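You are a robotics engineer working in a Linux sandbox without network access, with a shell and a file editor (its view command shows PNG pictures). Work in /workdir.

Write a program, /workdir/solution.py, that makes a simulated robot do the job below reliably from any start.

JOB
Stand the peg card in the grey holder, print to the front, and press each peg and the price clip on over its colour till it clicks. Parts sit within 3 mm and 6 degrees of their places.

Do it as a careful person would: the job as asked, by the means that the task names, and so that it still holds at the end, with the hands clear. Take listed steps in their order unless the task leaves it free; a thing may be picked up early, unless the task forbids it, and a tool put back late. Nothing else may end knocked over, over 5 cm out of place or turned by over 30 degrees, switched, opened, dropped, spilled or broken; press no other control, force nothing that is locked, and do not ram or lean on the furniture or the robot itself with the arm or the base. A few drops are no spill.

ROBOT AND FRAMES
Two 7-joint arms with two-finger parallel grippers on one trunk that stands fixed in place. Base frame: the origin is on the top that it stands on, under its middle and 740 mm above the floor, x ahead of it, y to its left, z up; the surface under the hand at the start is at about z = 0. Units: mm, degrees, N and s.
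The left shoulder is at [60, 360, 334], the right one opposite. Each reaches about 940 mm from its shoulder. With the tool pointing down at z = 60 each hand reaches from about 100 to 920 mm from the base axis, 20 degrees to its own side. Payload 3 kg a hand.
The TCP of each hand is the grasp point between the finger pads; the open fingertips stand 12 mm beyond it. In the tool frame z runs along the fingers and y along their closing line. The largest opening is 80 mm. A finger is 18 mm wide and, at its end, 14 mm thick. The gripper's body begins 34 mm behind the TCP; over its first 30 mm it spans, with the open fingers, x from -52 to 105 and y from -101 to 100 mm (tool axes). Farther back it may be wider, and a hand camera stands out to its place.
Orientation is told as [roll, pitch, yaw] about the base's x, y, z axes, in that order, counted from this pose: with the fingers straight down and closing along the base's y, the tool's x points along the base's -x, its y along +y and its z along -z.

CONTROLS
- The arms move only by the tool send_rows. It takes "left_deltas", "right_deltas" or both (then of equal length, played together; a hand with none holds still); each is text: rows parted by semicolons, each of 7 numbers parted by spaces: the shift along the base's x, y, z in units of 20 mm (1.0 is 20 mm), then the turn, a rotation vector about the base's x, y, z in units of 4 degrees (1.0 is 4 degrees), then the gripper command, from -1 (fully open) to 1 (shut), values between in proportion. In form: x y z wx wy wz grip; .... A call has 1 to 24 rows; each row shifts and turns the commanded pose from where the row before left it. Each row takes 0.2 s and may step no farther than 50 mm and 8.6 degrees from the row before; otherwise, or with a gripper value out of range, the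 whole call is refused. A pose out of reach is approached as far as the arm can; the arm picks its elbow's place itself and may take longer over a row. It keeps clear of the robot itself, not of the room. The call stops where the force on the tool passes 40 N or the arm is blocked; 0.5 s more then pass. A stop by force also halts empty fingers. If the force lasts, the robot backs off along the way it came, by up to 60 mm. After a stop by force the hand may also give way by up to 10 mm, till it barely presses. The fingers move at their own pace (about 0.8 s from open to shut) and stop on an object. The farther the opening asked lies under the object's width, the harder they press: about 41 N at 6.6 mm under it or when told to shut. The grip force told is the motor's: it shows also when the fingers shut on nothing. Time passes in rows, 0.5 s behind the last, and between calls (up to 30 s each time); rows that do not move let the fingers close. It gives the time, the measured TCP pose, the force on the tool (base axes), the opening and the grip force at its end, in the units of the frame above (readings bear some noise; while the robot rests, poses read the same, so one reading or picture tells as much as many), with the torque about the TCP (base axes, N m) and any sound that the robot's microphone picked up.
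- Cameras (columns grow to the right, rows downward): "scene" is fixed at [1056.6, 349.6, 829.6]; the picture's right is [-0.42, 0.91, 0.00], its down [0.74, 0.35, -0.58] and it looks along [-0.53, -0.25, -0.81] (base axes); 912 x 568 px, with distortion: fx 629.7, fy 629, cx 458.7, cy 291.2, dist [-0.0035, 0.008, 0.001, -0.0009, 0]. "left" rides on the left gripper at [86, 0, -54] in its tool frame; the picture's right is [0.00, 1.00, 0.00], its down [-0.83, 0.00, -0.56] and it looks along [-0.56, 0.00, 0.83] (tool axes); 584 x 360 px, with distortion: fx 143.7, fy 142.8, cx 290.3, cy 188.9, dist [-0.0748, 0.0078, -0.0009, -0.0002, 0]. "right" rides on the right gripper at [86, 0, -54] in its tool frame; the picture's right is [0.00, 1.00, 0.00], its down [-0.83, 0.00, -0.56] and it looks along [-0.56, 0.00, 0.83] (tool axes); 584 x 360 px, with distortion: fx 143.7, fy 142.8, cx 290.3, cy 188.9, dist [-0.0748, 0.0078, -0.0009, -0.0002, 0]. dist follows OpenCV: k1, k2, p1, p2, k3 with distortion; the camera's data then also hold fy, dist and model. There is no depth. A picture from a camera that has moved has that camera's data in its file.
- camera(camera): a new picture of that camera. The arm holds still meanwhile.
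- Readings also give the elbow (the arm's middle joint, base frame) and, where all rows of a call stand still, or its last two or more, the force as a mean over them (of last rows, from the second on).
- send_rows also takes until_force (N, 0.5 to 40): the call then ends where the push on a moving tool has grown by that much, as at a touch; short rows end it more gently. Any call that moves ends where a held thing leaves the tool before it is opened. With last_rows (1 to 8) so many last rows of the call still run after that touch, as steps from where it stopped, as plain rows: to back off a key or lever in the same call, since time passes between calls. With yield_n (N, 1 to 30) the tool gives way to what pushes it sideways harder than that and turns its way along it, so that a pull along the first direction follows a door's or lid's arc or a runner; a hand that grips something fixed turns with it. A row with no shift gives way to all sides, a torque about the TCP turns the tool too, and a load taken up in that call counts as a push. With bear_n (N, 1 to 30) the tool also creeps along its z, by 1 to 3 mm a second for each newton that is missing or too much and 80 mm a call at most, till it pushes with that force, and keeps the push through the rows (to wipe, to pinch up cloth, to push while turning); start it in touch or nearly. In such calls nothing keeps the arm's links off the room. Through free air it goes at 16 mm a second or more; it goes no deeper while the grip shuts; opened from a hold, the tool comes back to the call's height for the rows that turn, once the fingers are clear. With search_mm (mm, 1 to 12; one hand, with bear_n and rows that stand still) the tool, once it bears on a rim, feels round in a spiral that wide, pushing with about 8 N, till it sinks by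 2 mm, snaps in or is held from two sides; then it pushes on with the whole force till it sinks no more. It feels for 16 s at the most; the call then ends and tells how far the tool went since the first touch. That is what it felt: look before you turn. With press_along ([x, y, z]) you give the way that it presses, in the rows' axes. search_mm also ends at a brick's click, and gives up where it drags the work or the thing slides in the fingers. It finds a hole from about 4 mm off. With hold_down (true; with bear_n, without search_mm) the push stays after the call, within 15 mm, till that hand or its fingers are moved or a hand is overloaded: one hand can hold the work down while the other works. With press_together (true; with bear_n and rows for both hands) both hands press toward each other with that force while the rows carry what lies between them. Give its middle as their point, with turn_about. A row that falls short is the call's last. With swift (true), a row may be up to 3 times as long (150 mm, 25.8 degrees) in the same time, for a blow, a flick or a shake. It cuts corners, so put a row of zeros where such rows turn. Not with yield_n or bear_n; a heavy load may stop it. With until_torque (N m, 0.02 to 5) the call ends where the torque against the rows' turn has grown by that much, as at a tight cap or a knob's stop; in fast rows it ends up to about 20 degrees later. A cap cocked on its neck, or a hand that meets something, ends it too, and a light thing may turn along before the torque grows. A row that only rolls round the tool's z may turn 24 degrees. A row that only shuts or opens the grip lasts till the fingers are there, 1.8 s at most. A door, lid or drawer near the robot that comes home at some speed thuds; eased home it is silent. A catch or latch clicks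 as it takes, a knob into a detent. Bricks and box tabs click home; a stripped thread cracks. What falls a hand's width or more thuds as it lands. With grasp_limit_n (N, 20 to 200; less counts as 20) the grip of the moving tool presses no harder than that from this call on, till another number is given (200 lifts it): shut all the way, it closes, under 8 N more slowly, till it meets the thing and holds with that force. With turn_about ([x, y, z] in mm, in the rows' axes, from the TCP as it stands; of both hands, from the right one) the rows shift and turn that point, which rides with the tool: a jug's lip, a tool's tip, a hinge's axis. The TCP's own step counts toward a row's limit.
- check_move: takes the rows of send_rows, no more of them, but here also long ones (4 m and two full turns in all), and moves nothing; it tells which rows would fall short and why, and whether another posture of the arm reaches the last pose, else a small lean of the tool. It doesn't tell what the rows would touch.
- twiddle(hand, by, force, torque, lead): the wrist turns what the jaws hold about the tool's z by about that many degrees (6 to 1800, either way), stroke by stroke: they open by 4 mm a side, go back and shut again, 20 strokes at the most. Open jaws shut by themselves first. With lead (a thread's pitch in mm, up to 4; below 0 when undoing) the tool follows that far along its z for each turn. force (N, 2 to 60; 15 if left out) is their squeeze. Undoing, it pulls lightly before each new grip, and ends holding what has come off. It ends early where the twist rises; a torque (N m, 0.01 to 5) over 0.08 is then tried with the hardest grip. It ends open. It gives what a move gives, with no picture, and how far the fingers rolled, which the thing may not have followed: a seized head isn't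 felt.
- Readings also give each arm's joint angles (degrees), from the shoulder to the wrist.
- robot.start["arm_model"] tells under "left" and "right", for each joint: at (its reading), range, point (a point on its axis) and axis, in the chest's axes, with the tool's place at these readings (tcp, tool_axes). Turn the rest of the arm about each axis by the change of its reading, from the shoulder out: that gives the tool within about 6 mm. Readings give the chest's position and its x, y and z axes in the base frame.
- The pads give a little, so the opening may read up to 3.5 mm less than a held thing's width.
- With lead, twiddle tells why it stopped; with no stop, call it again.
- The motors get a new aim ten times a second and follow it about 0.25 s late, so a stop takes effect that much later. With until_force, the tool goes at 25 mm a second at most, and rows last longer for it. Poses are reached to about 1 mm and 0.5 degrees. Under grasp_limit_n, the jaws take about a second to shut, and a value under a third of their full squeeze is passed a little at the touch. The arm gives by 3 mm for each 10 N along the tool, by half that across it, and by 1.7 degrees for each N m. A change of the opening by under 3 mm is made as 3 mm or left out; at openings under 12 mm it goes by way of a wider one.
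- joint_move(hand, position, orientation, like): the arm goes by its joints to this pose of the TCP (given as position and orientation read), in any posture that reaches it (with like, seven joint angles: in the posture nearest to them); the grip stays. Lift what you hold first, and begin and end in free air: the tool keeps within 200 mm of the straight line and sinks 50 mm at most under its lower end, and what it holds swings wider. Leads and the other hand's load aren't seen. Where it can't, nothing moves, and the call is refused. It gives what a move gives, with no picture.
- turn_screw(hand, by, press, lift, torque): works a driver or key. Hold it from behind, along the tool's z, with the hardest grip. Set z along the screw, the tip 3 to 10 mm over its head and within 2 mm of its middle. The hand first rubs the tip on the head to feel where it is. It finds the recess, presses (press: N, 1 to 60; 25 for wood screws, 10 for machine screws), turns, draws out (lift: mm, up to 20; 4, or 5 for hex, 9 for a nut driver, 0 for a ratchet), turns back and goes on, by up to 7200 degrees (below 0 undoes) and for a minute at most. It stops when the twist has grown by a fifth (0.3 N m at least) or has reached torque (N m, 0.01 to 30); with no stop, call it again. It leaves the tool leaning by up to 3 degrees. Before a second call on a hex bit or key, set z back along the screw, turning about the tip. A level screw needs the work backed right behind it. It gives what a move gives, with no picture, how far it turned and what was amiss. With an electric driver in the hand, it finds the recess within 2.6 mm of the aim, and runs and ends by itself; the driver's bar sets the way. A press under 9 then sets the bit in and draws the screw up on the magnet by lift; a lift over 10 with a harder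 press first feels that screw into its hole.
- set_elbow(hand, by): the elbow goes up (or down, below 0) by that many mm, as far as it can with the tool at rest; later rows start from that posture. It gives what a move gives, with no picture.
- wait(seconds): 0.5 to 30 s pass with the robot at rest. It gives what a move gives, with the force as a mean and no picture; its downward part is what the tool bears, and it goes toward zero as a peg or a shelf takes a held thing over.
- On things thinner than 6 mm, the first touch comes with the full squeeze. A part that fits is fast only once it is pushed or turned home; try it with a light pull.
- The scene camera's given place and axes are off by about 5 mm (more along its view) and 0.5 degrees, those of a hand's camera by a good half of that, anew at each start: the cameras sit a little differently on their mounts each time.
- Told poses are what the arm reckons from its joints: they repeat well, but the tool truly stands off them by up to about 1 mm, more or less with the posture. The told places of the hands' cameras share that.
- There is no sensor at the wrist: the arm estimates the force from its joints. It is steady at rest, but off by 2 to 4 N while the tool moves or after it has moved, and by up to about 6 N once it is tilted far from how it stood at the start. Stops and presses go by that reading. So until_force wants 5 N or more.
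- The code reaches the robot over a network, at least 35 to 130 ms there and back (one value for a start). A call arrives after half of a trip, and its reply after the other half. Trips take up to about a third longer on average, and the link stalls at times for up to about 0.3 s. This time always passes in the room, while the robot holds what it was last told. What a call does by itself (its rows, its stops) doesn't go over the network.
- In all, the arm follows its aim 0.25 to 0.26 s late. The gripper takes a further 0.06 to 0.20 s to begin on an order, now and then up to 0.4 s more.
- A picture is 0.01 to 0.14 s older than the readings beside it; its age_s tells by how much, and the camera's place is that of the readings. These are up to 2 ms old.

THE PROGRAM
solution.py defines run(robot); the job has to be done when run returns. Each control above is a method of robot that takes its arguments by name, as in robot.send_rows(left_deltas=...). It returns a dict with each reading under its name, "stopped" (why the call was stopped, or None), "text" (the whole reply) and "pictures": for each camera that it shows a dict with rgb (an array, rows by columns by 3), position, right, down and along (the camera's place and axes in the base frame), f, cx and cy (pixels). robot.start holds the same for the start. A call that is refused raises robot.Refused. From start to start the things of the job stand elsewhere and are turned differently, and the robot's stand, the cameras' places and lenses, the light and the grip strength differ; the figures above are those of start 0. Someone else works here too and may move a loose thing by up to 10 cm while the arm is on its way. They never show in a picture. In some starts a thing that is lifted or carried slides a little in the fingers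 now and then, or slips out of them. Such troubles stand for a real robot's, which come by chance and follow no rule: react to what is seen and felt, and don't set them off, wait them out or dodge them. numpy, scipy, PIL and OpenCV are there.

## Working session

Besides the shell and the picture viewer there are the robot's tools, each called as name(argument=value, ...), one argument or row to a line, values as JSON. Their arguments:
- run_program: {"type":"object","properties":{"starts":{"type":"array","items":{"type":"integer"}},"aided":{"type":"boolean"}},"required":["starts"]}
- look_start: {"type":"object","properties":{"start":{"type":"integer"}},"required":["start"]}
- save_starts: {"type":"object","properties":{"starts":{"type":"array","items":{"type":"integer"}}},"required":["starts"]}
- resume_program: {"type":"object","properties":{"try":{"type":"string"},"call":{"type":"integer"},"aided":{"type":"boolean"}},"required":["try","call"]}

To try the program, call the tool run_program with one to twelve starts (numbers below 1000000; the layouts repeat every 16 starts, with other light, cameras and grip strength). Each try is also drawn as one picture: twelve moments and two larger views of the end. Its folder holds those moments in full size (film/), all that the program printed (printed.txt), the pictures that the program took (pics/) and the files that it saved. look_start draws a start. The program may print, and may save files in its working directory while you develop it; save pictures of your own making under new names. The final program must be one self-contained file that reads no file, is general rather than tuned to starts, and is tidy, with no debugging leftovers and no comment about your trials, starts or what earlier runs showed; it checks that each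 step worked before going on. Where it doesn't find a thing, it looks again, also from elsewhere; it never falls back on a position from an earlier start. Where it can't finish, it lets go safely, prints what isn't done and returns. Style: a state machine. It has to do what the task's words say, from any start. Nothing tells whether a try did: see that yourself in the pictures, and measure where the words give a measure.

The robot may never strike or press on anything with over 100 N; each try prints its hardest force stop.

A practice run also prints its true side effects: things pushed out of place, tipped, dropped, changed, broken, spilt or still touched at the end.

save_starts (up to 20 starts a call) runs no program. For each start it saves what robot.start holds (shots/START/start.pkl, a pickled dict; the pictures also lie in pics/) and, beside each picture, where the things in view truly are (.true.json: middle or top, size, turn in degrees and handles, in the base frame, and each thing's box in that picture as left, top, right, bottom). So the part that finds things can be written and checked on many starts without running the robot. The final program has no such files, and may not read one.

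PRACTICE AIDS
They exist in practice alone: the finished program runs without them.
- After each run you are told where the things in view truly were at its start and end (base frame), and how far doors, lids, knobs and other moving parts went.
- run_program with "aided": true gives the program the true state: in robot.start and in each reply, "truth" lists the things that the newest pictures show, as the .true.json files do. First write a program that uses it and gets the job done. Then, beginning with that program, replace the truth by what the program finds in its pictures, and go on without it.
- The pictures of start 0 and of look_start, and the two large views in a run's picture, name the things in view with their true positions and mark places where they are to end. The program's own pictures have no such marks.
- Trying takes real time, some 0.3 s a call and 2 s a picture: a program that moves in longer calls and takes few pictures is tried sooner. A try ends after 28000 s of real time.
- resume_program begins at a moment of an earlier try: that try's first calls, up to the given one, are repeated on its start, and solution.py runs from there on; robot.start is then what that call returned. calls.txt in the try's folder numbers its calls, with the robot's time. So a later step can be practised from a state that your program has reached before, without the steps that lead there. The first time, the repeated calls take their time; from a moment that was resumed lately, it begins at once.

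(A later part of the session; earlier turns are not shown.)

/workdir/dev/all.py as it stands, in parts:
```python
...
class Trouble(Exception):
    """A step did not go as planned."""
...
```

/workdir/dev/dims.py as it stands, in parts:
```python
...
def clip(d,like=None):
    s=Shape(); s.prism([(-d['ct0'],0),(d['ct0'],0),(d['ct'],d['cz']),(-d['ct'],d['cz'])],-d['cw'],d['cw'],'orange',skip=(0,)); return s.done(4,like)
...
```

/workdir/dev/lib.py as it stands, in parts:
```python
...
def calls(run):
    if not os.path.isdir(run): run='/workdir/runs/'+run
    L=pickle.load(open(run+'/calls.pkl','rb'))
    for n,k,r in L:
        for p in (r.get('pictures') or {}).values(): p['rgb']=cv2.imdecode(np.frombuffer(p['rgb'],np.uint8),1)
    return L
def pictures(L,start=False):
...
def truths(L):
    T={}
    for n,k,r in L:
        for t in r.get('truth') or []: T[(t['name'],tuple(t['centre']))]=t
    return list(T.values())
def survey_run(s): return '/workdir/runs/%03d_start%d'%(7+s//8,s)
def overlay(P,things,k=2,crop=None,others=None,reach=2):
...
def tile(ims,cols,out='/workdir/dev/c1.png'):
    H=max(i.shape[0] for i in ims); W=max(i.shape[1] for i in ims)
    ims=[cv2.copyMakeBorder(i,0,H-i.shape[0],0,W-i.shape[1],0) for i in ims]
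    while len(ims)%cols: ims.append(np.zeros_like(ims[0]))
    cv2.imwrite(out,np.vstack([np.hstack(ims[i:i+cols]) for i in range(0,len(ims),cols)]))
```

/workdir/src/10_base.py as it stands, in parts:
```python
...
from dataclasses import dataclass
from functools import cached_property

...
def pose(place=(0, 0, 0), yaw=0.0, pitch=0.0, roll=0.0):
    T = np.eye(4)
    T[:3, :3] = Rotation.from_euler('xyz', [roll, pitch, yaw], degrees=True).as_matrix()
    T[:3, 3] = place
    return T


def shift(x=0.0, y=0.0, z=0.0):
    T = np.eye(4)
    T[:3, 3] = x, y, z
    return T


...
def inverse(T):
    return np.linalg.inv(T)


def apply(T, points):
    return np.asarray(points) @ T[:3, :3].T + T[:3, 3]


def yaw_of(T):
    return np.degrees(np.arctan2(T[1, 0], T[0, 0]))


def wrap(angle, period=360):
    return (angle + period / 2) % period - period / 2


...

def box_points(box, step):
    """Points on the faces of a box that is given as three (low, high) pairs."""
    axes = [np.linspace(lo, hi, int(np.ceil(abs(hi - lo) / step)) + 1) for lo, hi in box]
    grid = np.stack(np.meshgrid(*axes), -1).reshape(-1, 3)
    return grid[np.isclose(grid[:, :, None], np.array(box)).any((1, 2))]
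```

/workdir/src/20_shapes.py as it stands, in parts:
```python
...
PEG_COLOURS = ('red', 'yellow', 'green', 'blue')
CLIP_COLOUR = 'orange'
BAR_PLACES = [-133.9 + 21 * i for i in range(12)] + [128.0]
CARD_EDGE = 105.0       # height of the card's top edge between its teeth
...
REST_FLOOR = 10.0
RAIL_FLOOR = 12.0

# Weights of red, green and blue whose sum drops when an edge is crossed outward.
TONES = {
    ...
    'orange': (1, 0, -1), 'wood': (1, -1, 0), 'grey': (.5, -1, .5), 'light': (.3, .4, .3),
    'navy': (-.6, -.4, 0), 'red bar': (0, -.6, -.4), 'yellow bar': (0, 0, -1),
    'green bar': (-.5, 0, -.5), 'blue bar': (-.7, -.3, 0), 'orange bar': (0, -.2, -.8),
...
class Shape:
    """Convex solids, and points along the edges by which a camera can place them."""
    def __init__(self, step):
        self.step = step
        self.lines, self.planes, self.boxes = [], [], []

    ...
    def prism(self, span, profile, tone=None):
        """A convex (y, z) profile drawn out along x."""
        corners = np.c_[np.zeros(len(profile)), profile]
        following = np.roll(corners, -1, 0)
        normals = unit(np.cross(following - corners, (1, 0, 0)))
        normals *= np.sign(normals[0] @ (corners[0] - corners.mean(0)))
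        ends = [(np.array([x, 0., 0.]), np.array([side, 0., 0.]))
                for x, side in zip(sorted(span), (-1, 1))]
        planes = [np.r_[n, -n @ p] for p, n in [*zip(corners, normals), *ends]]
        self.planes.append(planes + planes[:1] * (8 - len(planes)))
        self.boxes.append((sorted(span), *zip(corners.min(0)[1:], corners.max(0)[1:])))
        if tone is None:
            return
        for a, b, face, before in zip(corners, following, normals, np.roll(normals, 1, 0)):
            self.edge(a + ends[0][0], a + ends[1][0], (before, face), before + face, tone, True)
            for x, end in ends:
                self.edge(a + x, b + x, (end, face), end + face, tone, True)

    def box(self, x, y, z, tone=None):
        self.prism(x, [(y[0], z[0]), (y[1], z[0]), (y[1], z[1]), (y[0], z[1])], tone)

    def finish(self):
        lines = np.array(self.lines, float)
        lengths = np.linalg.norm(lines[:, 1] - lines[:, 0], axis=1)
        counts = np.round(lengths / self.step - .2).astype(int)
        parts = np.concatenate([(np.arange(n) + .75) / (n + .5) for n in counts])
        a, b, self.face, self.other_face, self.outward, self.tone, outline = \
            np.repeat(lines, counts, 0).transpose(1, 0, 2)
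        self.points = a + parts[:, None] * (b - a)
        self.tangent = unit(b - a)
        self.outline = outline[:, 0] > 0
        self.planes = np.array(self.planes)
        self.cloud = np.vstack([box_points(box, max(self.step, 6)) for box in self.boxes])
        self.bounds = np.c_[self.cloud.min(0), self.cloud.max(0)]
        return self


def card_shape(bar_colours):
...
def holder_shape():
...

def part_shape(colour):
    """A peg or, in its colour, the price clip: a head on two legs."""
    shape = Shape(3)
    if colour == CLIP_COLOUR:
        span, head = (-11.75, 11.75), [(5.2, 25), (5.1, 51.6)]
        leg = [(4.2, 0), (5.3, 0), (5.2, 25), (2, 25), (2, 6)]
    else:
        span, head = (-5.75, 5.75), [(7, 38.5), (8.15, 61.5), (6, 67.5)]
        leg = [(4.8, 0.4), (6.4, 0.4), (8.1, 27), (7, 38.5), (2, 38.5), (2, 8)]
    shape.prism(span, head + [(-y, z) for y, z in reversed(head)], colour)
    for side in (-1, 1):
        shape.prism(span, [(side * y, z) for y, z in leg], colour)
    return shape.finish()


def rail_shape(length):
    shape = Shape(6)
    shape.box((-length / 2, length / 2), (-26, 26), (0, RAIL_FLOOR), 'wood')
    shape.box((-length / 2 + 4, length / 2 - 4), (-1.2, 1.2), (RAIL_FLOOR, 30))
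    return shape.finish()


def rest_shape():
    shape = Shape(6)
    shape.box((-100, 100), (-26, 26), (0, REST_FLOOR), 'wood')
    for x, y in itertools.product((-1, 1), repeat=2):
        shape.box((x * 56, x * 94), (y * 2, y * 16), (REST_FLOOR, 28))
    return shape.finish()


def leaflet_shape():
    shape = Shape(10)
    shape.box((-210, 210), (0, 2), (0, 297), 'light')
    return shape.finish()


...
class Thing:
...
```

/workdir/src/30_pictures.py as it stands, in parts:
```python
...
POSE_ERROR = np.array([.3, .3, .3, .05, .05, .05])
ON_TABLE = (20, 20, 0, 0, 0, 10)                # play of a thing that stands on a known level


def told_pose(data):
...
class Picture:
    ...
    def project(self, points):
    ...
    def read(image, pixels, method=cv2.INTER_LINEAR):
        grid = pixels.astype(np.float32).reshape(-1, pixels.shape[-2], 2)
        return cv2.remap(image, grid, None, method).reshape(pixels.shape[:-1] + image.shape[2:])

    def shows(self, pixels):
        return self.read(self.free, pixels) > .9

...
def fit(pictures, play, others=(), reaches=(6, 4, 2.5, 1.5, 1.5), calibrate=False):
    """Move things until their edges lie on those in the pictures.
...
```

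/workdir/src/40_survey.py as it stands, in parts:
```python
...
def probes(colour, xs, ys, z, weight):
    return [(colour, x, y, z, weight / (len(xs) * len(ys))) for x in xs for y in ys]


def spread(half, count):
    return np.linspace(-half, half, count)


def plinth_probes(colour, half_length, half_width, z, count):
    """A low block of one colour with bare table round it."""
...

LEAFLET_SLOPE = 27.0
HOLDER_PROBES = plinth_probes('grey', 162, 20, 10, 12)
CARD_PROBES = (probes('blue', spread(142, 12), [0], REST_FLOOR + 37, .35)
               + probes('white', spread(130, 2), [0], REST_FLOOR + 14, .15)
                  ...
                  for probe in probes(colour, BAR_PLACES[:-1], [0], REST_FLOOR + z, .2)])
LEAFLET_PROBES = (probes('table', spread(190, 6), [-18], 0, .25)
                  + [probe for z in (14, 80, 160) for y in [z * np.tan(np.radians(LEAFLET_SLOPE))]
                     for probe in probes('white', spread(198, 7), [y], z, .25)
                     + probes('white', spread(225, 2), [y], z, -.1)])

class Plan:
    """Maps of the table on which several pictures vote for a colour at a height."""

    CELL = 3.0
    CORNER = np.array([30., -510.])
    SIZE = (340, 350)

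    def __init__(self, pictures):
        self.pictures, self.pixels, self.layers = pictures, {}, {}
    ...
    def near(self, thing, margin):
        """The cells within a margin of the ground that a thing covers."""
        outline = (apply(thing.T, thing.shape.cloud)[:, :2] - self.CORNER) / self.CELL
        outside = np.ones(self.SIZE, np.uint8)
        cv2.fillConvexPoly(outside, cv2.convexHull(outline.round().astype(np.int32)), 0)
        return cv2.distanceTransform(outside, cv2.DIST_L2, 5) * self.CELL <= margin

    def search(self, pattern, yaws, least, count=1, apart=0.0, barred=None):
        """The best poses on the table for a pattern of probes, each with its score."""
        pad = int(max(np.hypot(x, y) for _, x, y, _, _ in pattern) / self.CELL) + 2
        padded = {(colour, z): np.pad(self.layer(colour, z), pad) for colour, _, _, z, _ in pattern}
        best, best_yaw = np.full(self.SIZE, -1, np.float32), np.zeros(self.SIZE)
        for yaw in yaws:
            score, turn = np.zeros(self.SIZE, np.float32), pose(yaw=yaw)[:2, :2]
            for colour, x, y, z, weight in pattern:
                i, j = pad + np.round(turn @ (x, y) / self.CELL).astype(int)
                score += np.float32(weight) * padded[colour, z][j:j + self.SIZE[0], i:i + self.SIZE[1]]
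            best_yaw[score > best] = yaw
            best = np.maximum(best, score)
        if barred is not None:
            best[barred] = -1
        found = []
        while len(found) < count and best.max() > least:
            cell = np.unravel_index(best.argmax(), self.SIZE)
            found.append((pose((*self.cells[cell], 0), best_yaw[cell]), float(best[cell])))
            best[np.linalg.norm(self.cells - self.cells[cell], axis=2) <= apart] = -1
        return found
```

View /workdir/dev/c1.png

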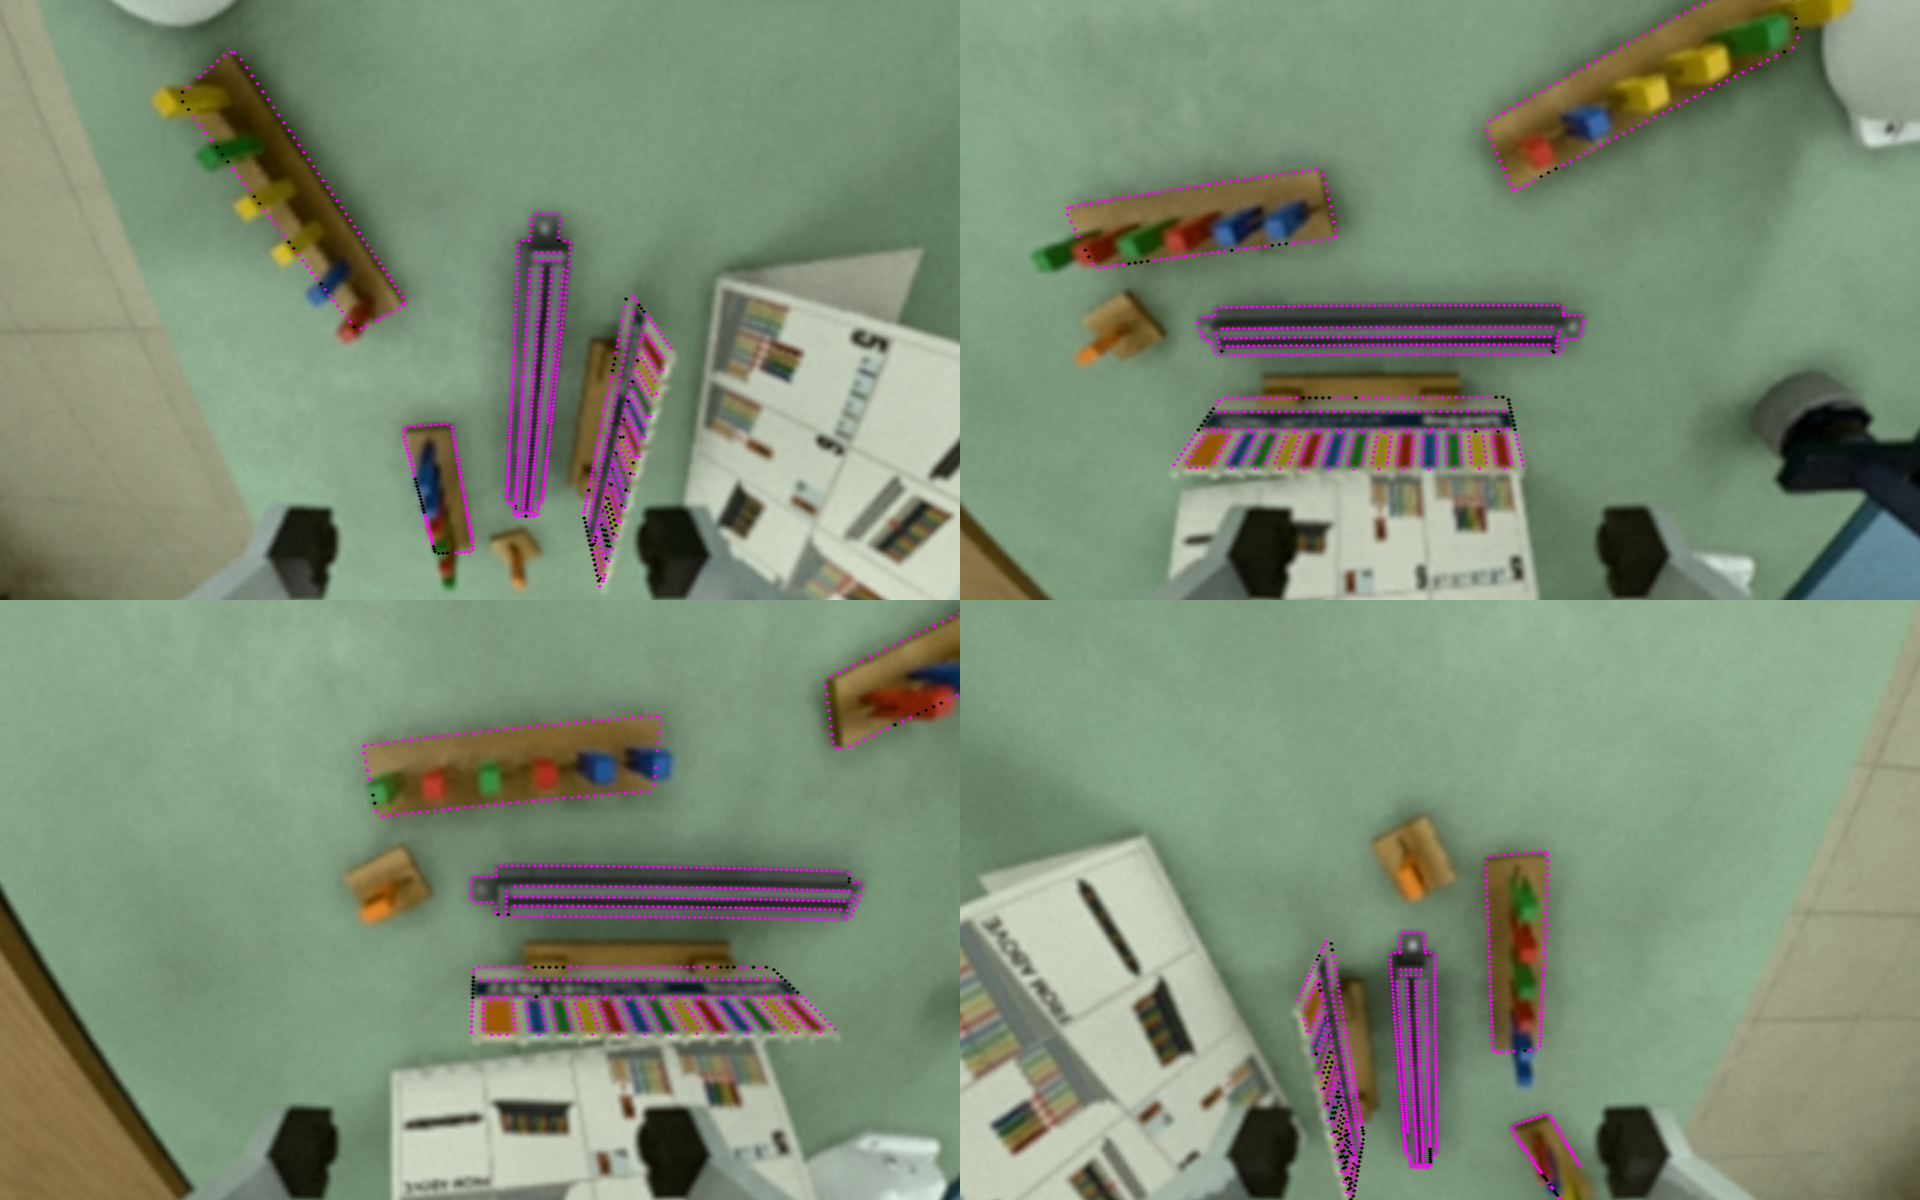

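```bash
cd /workdir && cat > src/45_scene.py <<'E'
WIDE_SEARCH = (20, 14, 10, 6, 4, 3, 2.5, 2.5)
WELL_SEEN = .62         # share of a thing's edges that must be found


def colour_votes(pictures, colour, points):
    """The mean vote of the pictures for a colour, over the last but one axis of points."""
    votes = voters = 0
    for picture in pictures:
        pixels = picture.project(points)
        shown = picture.shows(pixels)
        votes = votes + (shown * picture.read(picture.colours[colour], pixels)).sum(-1)
        voters = voters + shown.sum(-1)
    return votes / np.maximum(voters, 1)


def gap_between(a, b):
    """The least distance from the points of one thing to the box round another."""
    points, (low, high) = apply(inverse(b.T) @ a.T, a.shape.cloud), b.shape.bounds.T
    return np.linalg.norm(points - np.clip(points, low, high), axis=1).min()


def new_part(colour, T):
    return Thing('price clip' if colour == CLIP_COLOUR else f'{colour} peg', part_shape(colour), T, colour)


class Scene:
    """What is known of the things on the table."""

    def __init__(self):
        self.holder = self.card = self.rest = self.leaflet = None
        self.bar_colours = []
        self.rails = []
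        self.waiting = []       # parts that are not on the card
        self.mounted = {}       # parts on the card, by their bar

    def things(self, *but):
        known = [self.holder, self.card, self.rest, self.leaflet,
                 *self.rails, *self.waiting, *self.mounted.values()]
        return [thing for thing in known if thing and thing not in but]

    def to_front(self, T):
        """The pose, turned half round if that makes it face the way the holder does."""
        return T @ pose(yaw=180 * (T[:3, 0] @ self.holder.T[:3, 0] < 0))

    def seat(self, bar):
        return self.card.T @ shift(BAR_PLACES[bar], 0, CARD_EDGE - slot_depth(self.bar_colours[bar]))

    def find_holder_and_card(self, pictures):
        plan = Plan(pictures)
        holders = plan.search(HOLDER_PROBES, range(-90, 90, 3), .35)
        cards = plan.search(CARD_PROBES, range(0, 360, 3), .2)
        if not (holders and cards):
            raise Trouble('the holder or the card is not in sight')
        holder, T = Thing('holder', holder_shape(), holders[0]), cards[0] @ shift(z=REST_FLOOR)
        for _ in range(2):
            bars = apply(T, [[(x, -1.5, z) for z in (65, 80, 95)] for x in BAR_PLACES[:-1]])
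            votes = np.array([colour_votes(pictures, colour, bars) for colour in PEG_COLOURS])
            colours = [PEG_COLOURS[i] for i in votes.argmax(0)] + [CLIP_COLOUR]
            card = Thing('card', card_shape(colours), T)
            seen = fit(pictures, {holder: ON_TABLE, card: ON_TABLE}, (), WIDE_SEARCH, calibrate=True)
            T = card.T
        if min(seen.values()) < WELL_SEEN:
            raise Trouble('the holder or the card is not seen clearly')
        self.holder, self.card, self.bar_colours = holder, card, colours
        holder.T = holder.T @ pose(yaw=180 * (holder.T[:3, 0] @ T[:3, 0] < 0))
        self.rest = Thing('card rest', rest_shape(), T @ shift(z=-REST_FLOOR))

    def find_leaflet(self, plan):
        front = round(yaw_of(self.holder.T))
        behind = (plan.cells - self.holder.T[:2, 3]) @ self.holder.T[:2, 1] > 30
        for T in plan.search(LEAFLET_PROBES, range(front - 39, front + 40, 3), .2, barred=~behind):
            self.leaflet = Thing('leaflet', leaflet_shape(), T)
            fit(plan.pictures, {self.leaflet: ON_TABLE}, self.things(), (30, 30) + WIDE_SEARCH)

    def find_waiting_parts(self, plan):
        self.rails, self.waiting = [], []
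        barred = plan.near(self.rest, 20) | plan.near(self.card, 20)
        for T in plan.search(RAIL_PROBES, range(-90, 90, 3), .4, 4, 60, barred):
            self.try_rail(plan.pictures, 220, [T], PEG_COLOURS)
        for T in plan.search(CLIP_PROBES, range(-90, 90, 15), .3, 2, 40, barred):
            self.try_rail(plan.pictures, 60, [T @ pose(yaw=yaw) for yaw in range(0, 180, 30)], [CLIP_COLOUR])

    def try_rail(self, pictures, length, guesses, colours):
        """Keep the guess at a rail that the pictures bear out best, with the parts on it."""
        best, best_score = None, 0
        for T in guesses:
            rail = Thing('rail', rail_shape(length), T)
            fit(pictures, {rail: ON_TABLE}, self.things(), WIDE_SEARCH)
            rail.T = self.to_front(rail.T)
            if any(gap_between(rail, other) == 0 for other in self.rails):
                continue
            parts = self.parts_on(rail, pictures, colours)
            seen = fit(pictures, dict.fromkeys([rail] + parts, NEARLY_KNOWN), self.things(), (4, 3, 2))
            parts = [part for part in parts if seen[part] > .5]
            score = sum(seen[thing] for thing in [rail] + parts)
            if seen[rail] > WELL_SEEN and score > best_score:
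                best, best_score = (rail, parts), score
        if best:
            self.rails.append(best[0])
            self.waiting += best[1]

    @staticmethod
    def parts_on(rail, pictures, colours):
        xs = np.arange(*rail.shape.bounds[0] + (5, -5))
        scores = []
        for colour in colours:
            half, _, top = part_shape(colour).bounds[:, 1]
            inside, beside = (
                colour_votes(pictures, colour, apply(rail.T, [
                    [(x + dx, 0, RAIL_FLOOR + top - dz) for dx in offsets for dz in (5, 15, 25)] for x in xs]))
                for offsets in (spread(half - 2, 3), spread(half + 10, 2)))
            scores.append(inside - .3 * beside)
        scores, parts = np.array(scores), []
        while scores.max() > .35:
            colour, at = np.unravel_index(scores.argmax(), scores.shape)
            parts.append(new_part(colours[colour], rail.T @ shift(xs[at], 0, RAIL_FLOOR)))
            scores[:, np.abs(xs - xs[at]) < 26] = 0
        return parts


E
python - <<'E'
import re
p='src/20_shapes.py'; s=open(p).read()
s=s.replace('''def leaflet_shape():
    shape = Shape(10)
    shape.box((-210, 210), (0, 2), (0, 297), 'light')
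''','''def leaflet_shape():
    shape = Shape(10)
    shape.prism((-210, 210), [(0, 0), (2, 0), (265 * LEAFLET_SLOPE + 2, 265), (265 * LEAFLET_SLOPE, 265)], 'paper')
''')
s=s.replace("RAIL_FLOOR = 12.0\n","RAIL_FLOOR = 12.0\nLEAFLET_SLOPE = 0.51    # mm back for each mm up\n")
s=s.replace("'navy': (-.6, -.4, 0),","'paper': (1, -.7, .3), 'navy': (-.6, -.4, 0),")
s=s.replace('''        self.boxes.append((sorted(span), *zip(corners.min(0)[1:], corners.max(0)[1:])))
''','''        rim = np.vstack([evenly(a, b, max(self.step, 6)) for a, b in zip(corners, following)])
        self.cloud += [rim + x for x in evenly(ends[0][0], ends[1][0], max(self.step, 6))]
''')
s=s.replace("self.lines, self.planes, self.boxes = [], [], []","self.lines, self.planes, self.cloud = [], [], []")
s=s.replace("np.vstack([box_points(box, max(self.step, 6)) for box in self.boxes])","np.unique(np.vstack(self.cloud), axis=0)")
s=s.replace('''def part_shape(colour):''','''def slot_depth(colour):
    return 25.0 if colour == CLIP_COLOUR else 38.0


@lru_cache(None)
def part_shape(colour):''')
open(p,'w').write(s)
p='src/10_base.py'; s=open(p).read()
s=s.replace("import cached_property","import cached_property, lru_cache")
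s=s.replace('''def box_points(box, step):''','''def evenly(a, b, step):
    return np.linspace(a, b, int(np.ceil(np.linalg.norm(b - a) / step)) + 1)


def box_points(box, step):''')
s=s.replace("axes = [np.linspace(lo, hi, int(np.ceil(abs(hi - lo) / step)) + 1) for lo, hi in box]","axes = [evenly(low, high, step) for low, high in box]")
open(p,'w').write(s)
p='src/30_pictures.py'; s=open(p).read()
s=s.replace("# play of a thing that stands on a known level\n","# play of a thing that stands on a known level\nNEARLY_KNOWN = (2, 2, 0, 0, 0, 1)\n")
open(p,'w').write(s)
p='src/40_survey.py'; s=open(p).read()
s=s.replace("LEAFLET_SLOPE = 27.0\n","")
s=s.replace("[z * np.tan(np.radians(LEAFLET_SLOPE))]","[z * LEAFLET_SLOPE]")
s=s.replace("CARD_PROBES =","""RAIL_PROBES = plinth_probes('wood', 110, 26, RAIL_FLOOR, 8)
CLIP_PROBES = ([probe for z in (30, 45, 59) for probe in probes(CLIP_COLOUR, spread(8, 3), [0], z, 1 / 3)]
               + probes(CLIP_COLOUR, spread(8, 3), spread(12, 2), 62, -.3))
CARD_PROBES =""",1)
s=s.replace("for a pattern of probes, each with its score.","for a pattern of probes.")
s=s.replace("found.append((pose((*self.cells[cell], 0), best_yaw[cell]), float(best[cell])))","found.append(pose((*self.cells[cell], 0), best_yaw[cell]))")
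open(p,'w').write(s)
E
cd dev && cat >> lib.py <<'E'
def err(t,tr,name,per=180,off=np.eye(4)):
    T=t.T@off
    c=min([q for q in tr if name in q['name']],key=lambda q:np.hypot(*(T[:2,3]-q['centre'][:2])))
    d=apply(inverse(pose(c['centre'],c['yaw'])),T[:3,3]); return np.r_[d[:2],wrap(yaw_of(T)-c['yaw'],per)].round(1)
E
cat > t.py <<'E'
from lib import *
for s in map(int,sys.argv[1:]) if sys.argv[1:] else range(16):
    L=calls(survey_run(s)); tr=truths(L); pics=pictures(L)[:4]; t0=time.time()
    S=Scene(); S.find_holder_and_card(pics); P=Plan(pics); S.find_leaflet(P); S.find_waiting_parts(P)
    sup=fit(pics,dict.fromkeys(S.things(S.leaflet),NEARLY_KNOWN),S.things(),(2,2,2),calibrate=True)
    e=np.array([err(p,tr,p.name) for p in S.waiting])
    print(s,'%.1f'%(time.time()-t0),''.join(c[0] for c in S.bar_colours),len(S.rails),''.join(p.colour[0] for p in S.waiting),'e',np.abs(e).max(0),e.std(0),'sup %.2f %.2f %.2f'%(min(sup[p] for p in S.waiting),min(sup[p] for p in S.rails),sup[S.rest]),'L',S.leaflet and err(S.leaflet,tr,'leaflet',360,shift(y=96)),'H',S.holder.T[:2,3].round(1))
    if sys.argv[1:]: tile([overlay(p,S.things(),2,(60,20,520,290)) for p in pics],2)
E
python t.py
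```

```text
0 5.2 rygbrygbrygbo 3 bbgrgrrgyybyo e [1.6 1.2 0.6] [0.69 0.27 0.25] sup 0.85 0.97 0.99 L [ 1.7  2.2 -0.5] H [499.2  50.1]
1 5.1 rygbrygbrygbo 3 gyybrybbrggro e [1.2 1.1 0.8] [0.4  0.39 0.35] sup 0.83 0.99 0.99 L [ 1.8  2.9 -0.5] H [500.7 -49.1]
2 4.6 rygbrygbrygbo 3 bbgrgryrybgyo e [1.4 1.6 1.1] [0.66 0.65 0.59] sup 0.81 0.97 0.99 L [-1.6  3.4 -0.1] H [449.5 -99.5]
3 5.2 rygbrygbrygbo 3 bbrggrbryyygo e [0.7 0.7 0.4] [0.43 0.35 0.19] sup 0.85 0.98 0.99 L [-0.4  2.5 -0.1] H [550.1 -99.5]
4 4.9 rygbrygbrygbo 3 rbbggrbrgyyyo e [1.1 0.7 1.4] [0.29 0.29 0.54] sup 0.82 0.99 1.00 L [-0.6  1.9 -0. ] H [499.3 -50.1]
5 4.9 rygbrygbrygbo 3 bbrggrbryyygo e [2.  1.1 1. ] [0.73 0.56 0.5 ] sup 0.87 0.98 0.98 L [  8.  -13.8 -40.3] H [500.7 -49.9]
6 5.2 rygbrygbrygbo 3 bryyygbbggrro e [1.1 1.  1.3] [0.6  0.4  0.34] sup 0.86 0.98 0.99 L [-0.1  3.6  0.5] H [500.4 -50. ]
7 5.0 rygbrygbrygbo 3 bbrggrgyrybyo e [1.4 0.9 0.7] [0.95 0.26 0.33] sup 0.74 0.92 0.97 L [-0.6  5.   0.7] H [500.  -49.9]
8 4.6 rygbrygbrygbo 3 bbgrgrbrgyyyo e [1.2 1.3 0.8] [0.57 0.38 0.35] sup 0.86 0.97 0.99 L [-81.1  -5.7  -5.4] H [ 500.2 -100.4]
9 4.6 rygbrygbrygbo 3 rbygyybbrggro e [1.9 1.8 0.5] [0.58 1.08 0.21] sup 0.78 0.96 0.99 L [ 3.   3.6 -0.2] H [401.  -49.3]
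10 4.4 rygbrygbrygbo 3 yrgybyrgbbrgo e [1.3 1.1 0.6] [0.93 0.54 0.3 ] sup 0.80 0.98 0.99 L [-0.3  3.2 -0.6] H [499.4 -49.5]
11 5.3 rygbrygbrygbo 3 bbggrrbryygyo e [1.5 0.7 0.7] [0.42 0.33 0.19] sup 0.90 0.96 0.99 L [0.5 3.6 0. ] H [499.5 -49.6]
12 5.2 rygbrygbrygbo 3 bbrgrggyrybyo e [0.8 0.9 0.8] [0.42 0.32 0.4 ] sup 0.83 0.99 0.99 L [ 1.7  4.1 -0.2] H [400.3 -49.6]
13 5.0 rygbrygbrygbo 3 bbrrggbryyygo e [1.6 1.9 0.3] [0.76 0.92 0.22] sup 0.86 0.99 1.00 L [-0.9  0.4  0.3] H [549.6 -50.3]
14 5.0 rygbrygbrygbo 3 byyrygbbggrro e [1.4 1.5 1.1] [0.85 0.31 0.48] sup 0.87 0.97 0.99 L [0.9 2.1 0.3] H [499.8  50.5]
15 4.4 rygbrygbrygbo 3 rbbggryrybygo e [1.1 1.5 2.4] [0.5  0.42 0.62] sup 0.85 0.97 0.99 L [1.  2.8 0.3] H [500. -50.]
```

```bash
cd /workdir/dev && cat > t2.py <<'E'
from lib import *
ims=[]
for s in (5,8):
    L=calls(survey_run(s)); tr=truths(L); pics=pictures(L)[:4]
    for p in pics[:3:2]:
        ims+=[overlay(p,[],1),(np.dstack([p.colours['white'],p.colours['table'],p.colours['grey']])*255*p.free[...,None]).astype(np.uint8)]
tile(ims,2)
E
python t2.py
```

```text
(no output)
```

View /workdir/dev/c1.png

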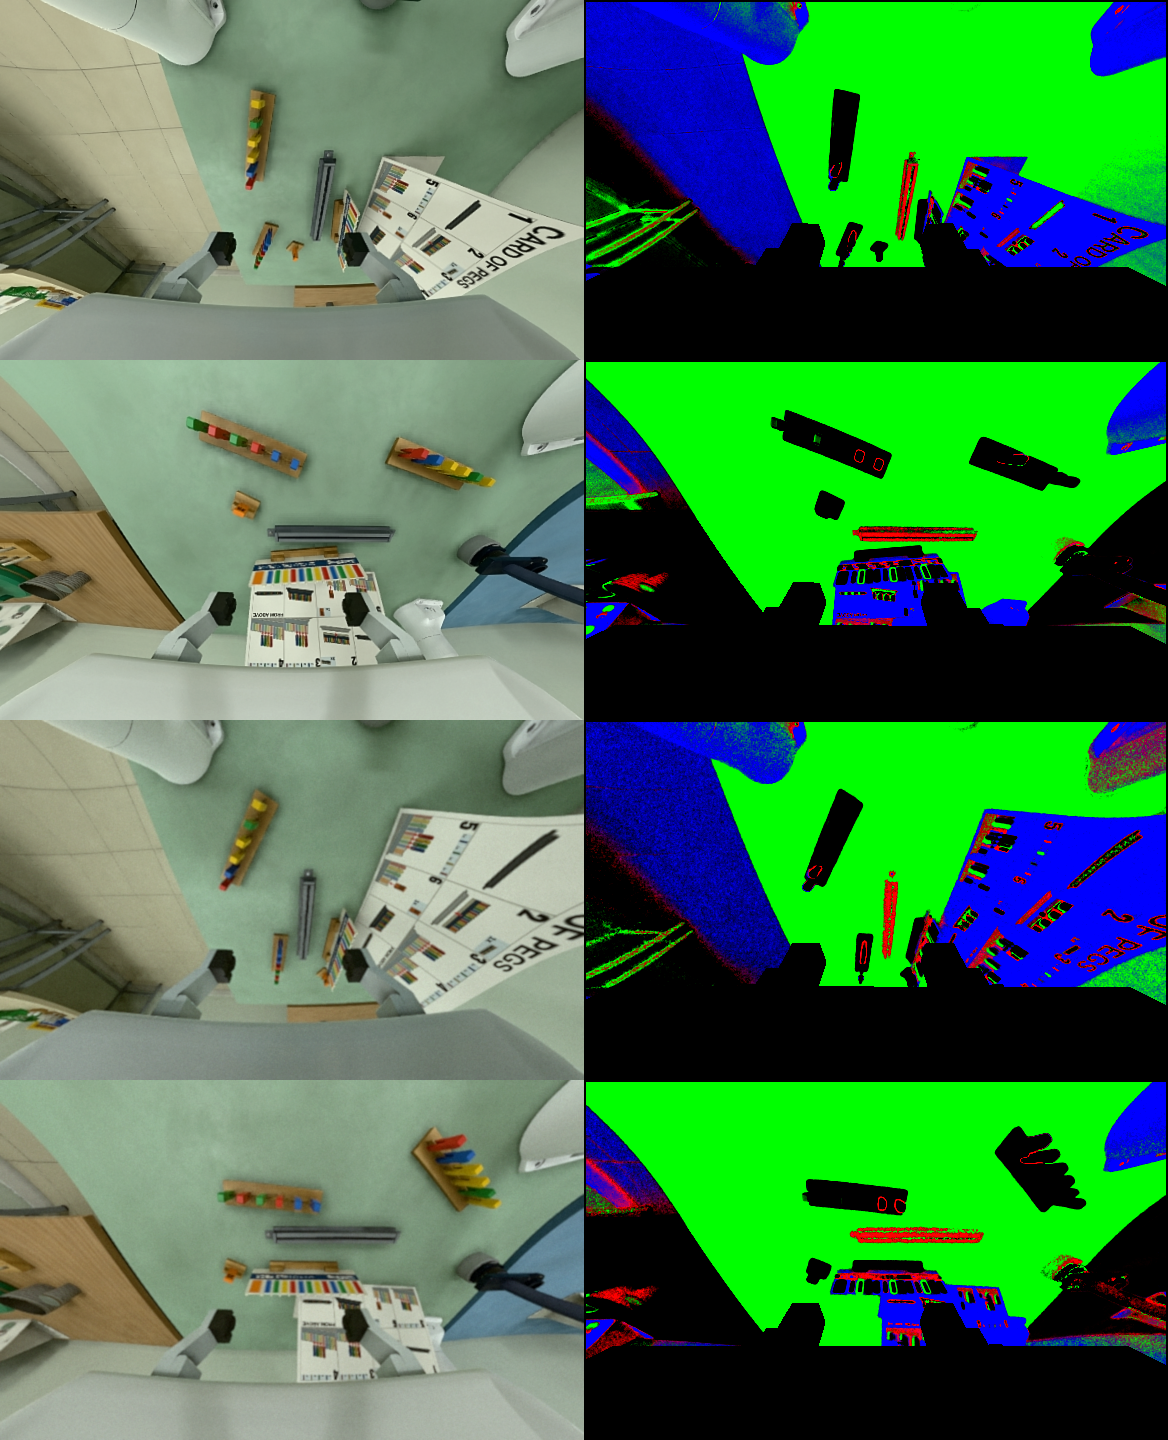

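```bash
cd /workdir && python - <<'E'
p='src/40_survey.py'; s=open(p).read()
a=s.index("LEAFLET_PROBES ="); b=s.index("class Plan")
s=s[:a]+'''LEAFLET_PROBES = (probes('table', spread(195, 6), [-14], 0, .3)
                  + probes('table', spread(195, 6), [7], 14, -.3)
                  + [probe for z in (14, 80, 160) for y in [z * LEAFLET_SLOPE]
                     for probe in probes('white', spread(198, 5), [y], z, .1)
                     + probes('table', spread(198, 2), [y], z, -.4)
                     + probes('table', spread(225, 2), [y], z, .2)])


'''+s[b:]
open(p,'w').write(s)
E
cd dev; cat > t2.py <<'E'
from lib import *
for s in range(16):
    L=calls(survey_run(s)); tr=truths(L); pics=pictures(L)[:4]
    S=Scene(); S.find_holder_and_card(pics); plan=Plan(pics)
    front = round(yaw_of(S.holder.T)); o=[]
    behind = (plan.cells - S.holder.T[:2, 3]) @ S.holder.T[:2, 1] > 30
    for T in plan.search(LEAFLET_PROBES, range(front - 39, front + 40, 3), .1,3,40, barred=~behind):
        l = Thing('leaflet', leaflet_shape(), T); e0=err(l,tr,'leaflet',360,shift(y=96))
        sup=fit(plan.pictures, {l: ON_TABLE}, S.things(), (30, 30) + WIDE_SEARCH)
        o+=[e0.round() if not o else '',round(sup[l],2),err(l,tr,'leaflet',360,shift(y=96)).round()]
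    print(s,*o)
E
python t2.py
```

```text
0 [-6. 12. -1.] 0.92 [ 2.  2. -0.]  0.23 [  3. -50. -16.]  0.61 [ 2. 13. -2.]
1 [7. 7. 1.] 0.96 [ 2.  3. -0.]  0.31 [ 26.  39. -16.]  0.33 [  2. -35.  14.]
2 [-5. 11. -1.] 0.84 [-2.  3. -0.]  0.23 [-6. 32.  7.]  0.13 [ 80.  99. -45.]
3 [-6. -1.  1.] 0.88 [-1.  3.  0.]  0.47 [ 8. 24. -8.]  0.28 [  4. -15.  12.]
4 [-10.  10.   0.] 0.94 [-1.  2. -0.]  0.32 [-18.  40.  14.]  0.22 [-52.  96.  37.]
5 [ 5. -6.  1.] 0.87 [1. 4. 0.]  0.86 [0. 5. 1.]  0.25 [  7.  -4. -37.]
6 [ 4. -6.  1.] 0.98 [-0.  4.  0.]  0.45 [ 8. 21. -7.]  0.24 [  2. -99.  37.]
7 [-16.  28.  11.] 0.84 [-1.  5.  1.]  0.58 [ 0. -8. -4.]  0.26 [-25.  51.  22.]
8 [-6. 12.  2.] 0.77 [0. 2. 0.]  0.34 [  1. -21.  -7.]  0.18 [-10.  36.  15.]
9 [-5. 14. -2.] 0.95 [ 3.  4. -0.]  0.68 [ 1. 11.  2.]  0.27 [  2. -39.  24.]
10 [-9.  6.  2.] 0.93 [-0.  3. -1.]  0.28 [ 11.  38. -12.]  0.18 [-20. -54.  25.]
11 [-1.  5. -1.] 0.94 [0. 4. 0.]  0.5 [10. 22. -7.]  0.25 [ -7. -60.  23.]
12 [-1. -0.  3.] 0.93 [ 2.  4. -0.]  0.72 [ 3.  7. -1.]  0.34 [ 13.  51. -17.]
13 [ 1. -5.  1.] 0.85 [-1.  0.  0.]  0.86 [-1.  0.  0.]  0.2 [  5. -46. -13.]
14 [-2.  9.  1.] 0.88 [1. 2. 0.]  0.86 [1. 3. 0.]  0.25 [ 19.  32. -13.]
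15 [10. -7.  1.] 0.88 [1. 3. 0.]  0.21 [ 15. -60.  49.]  0.88 [1. 3. 0.]
```

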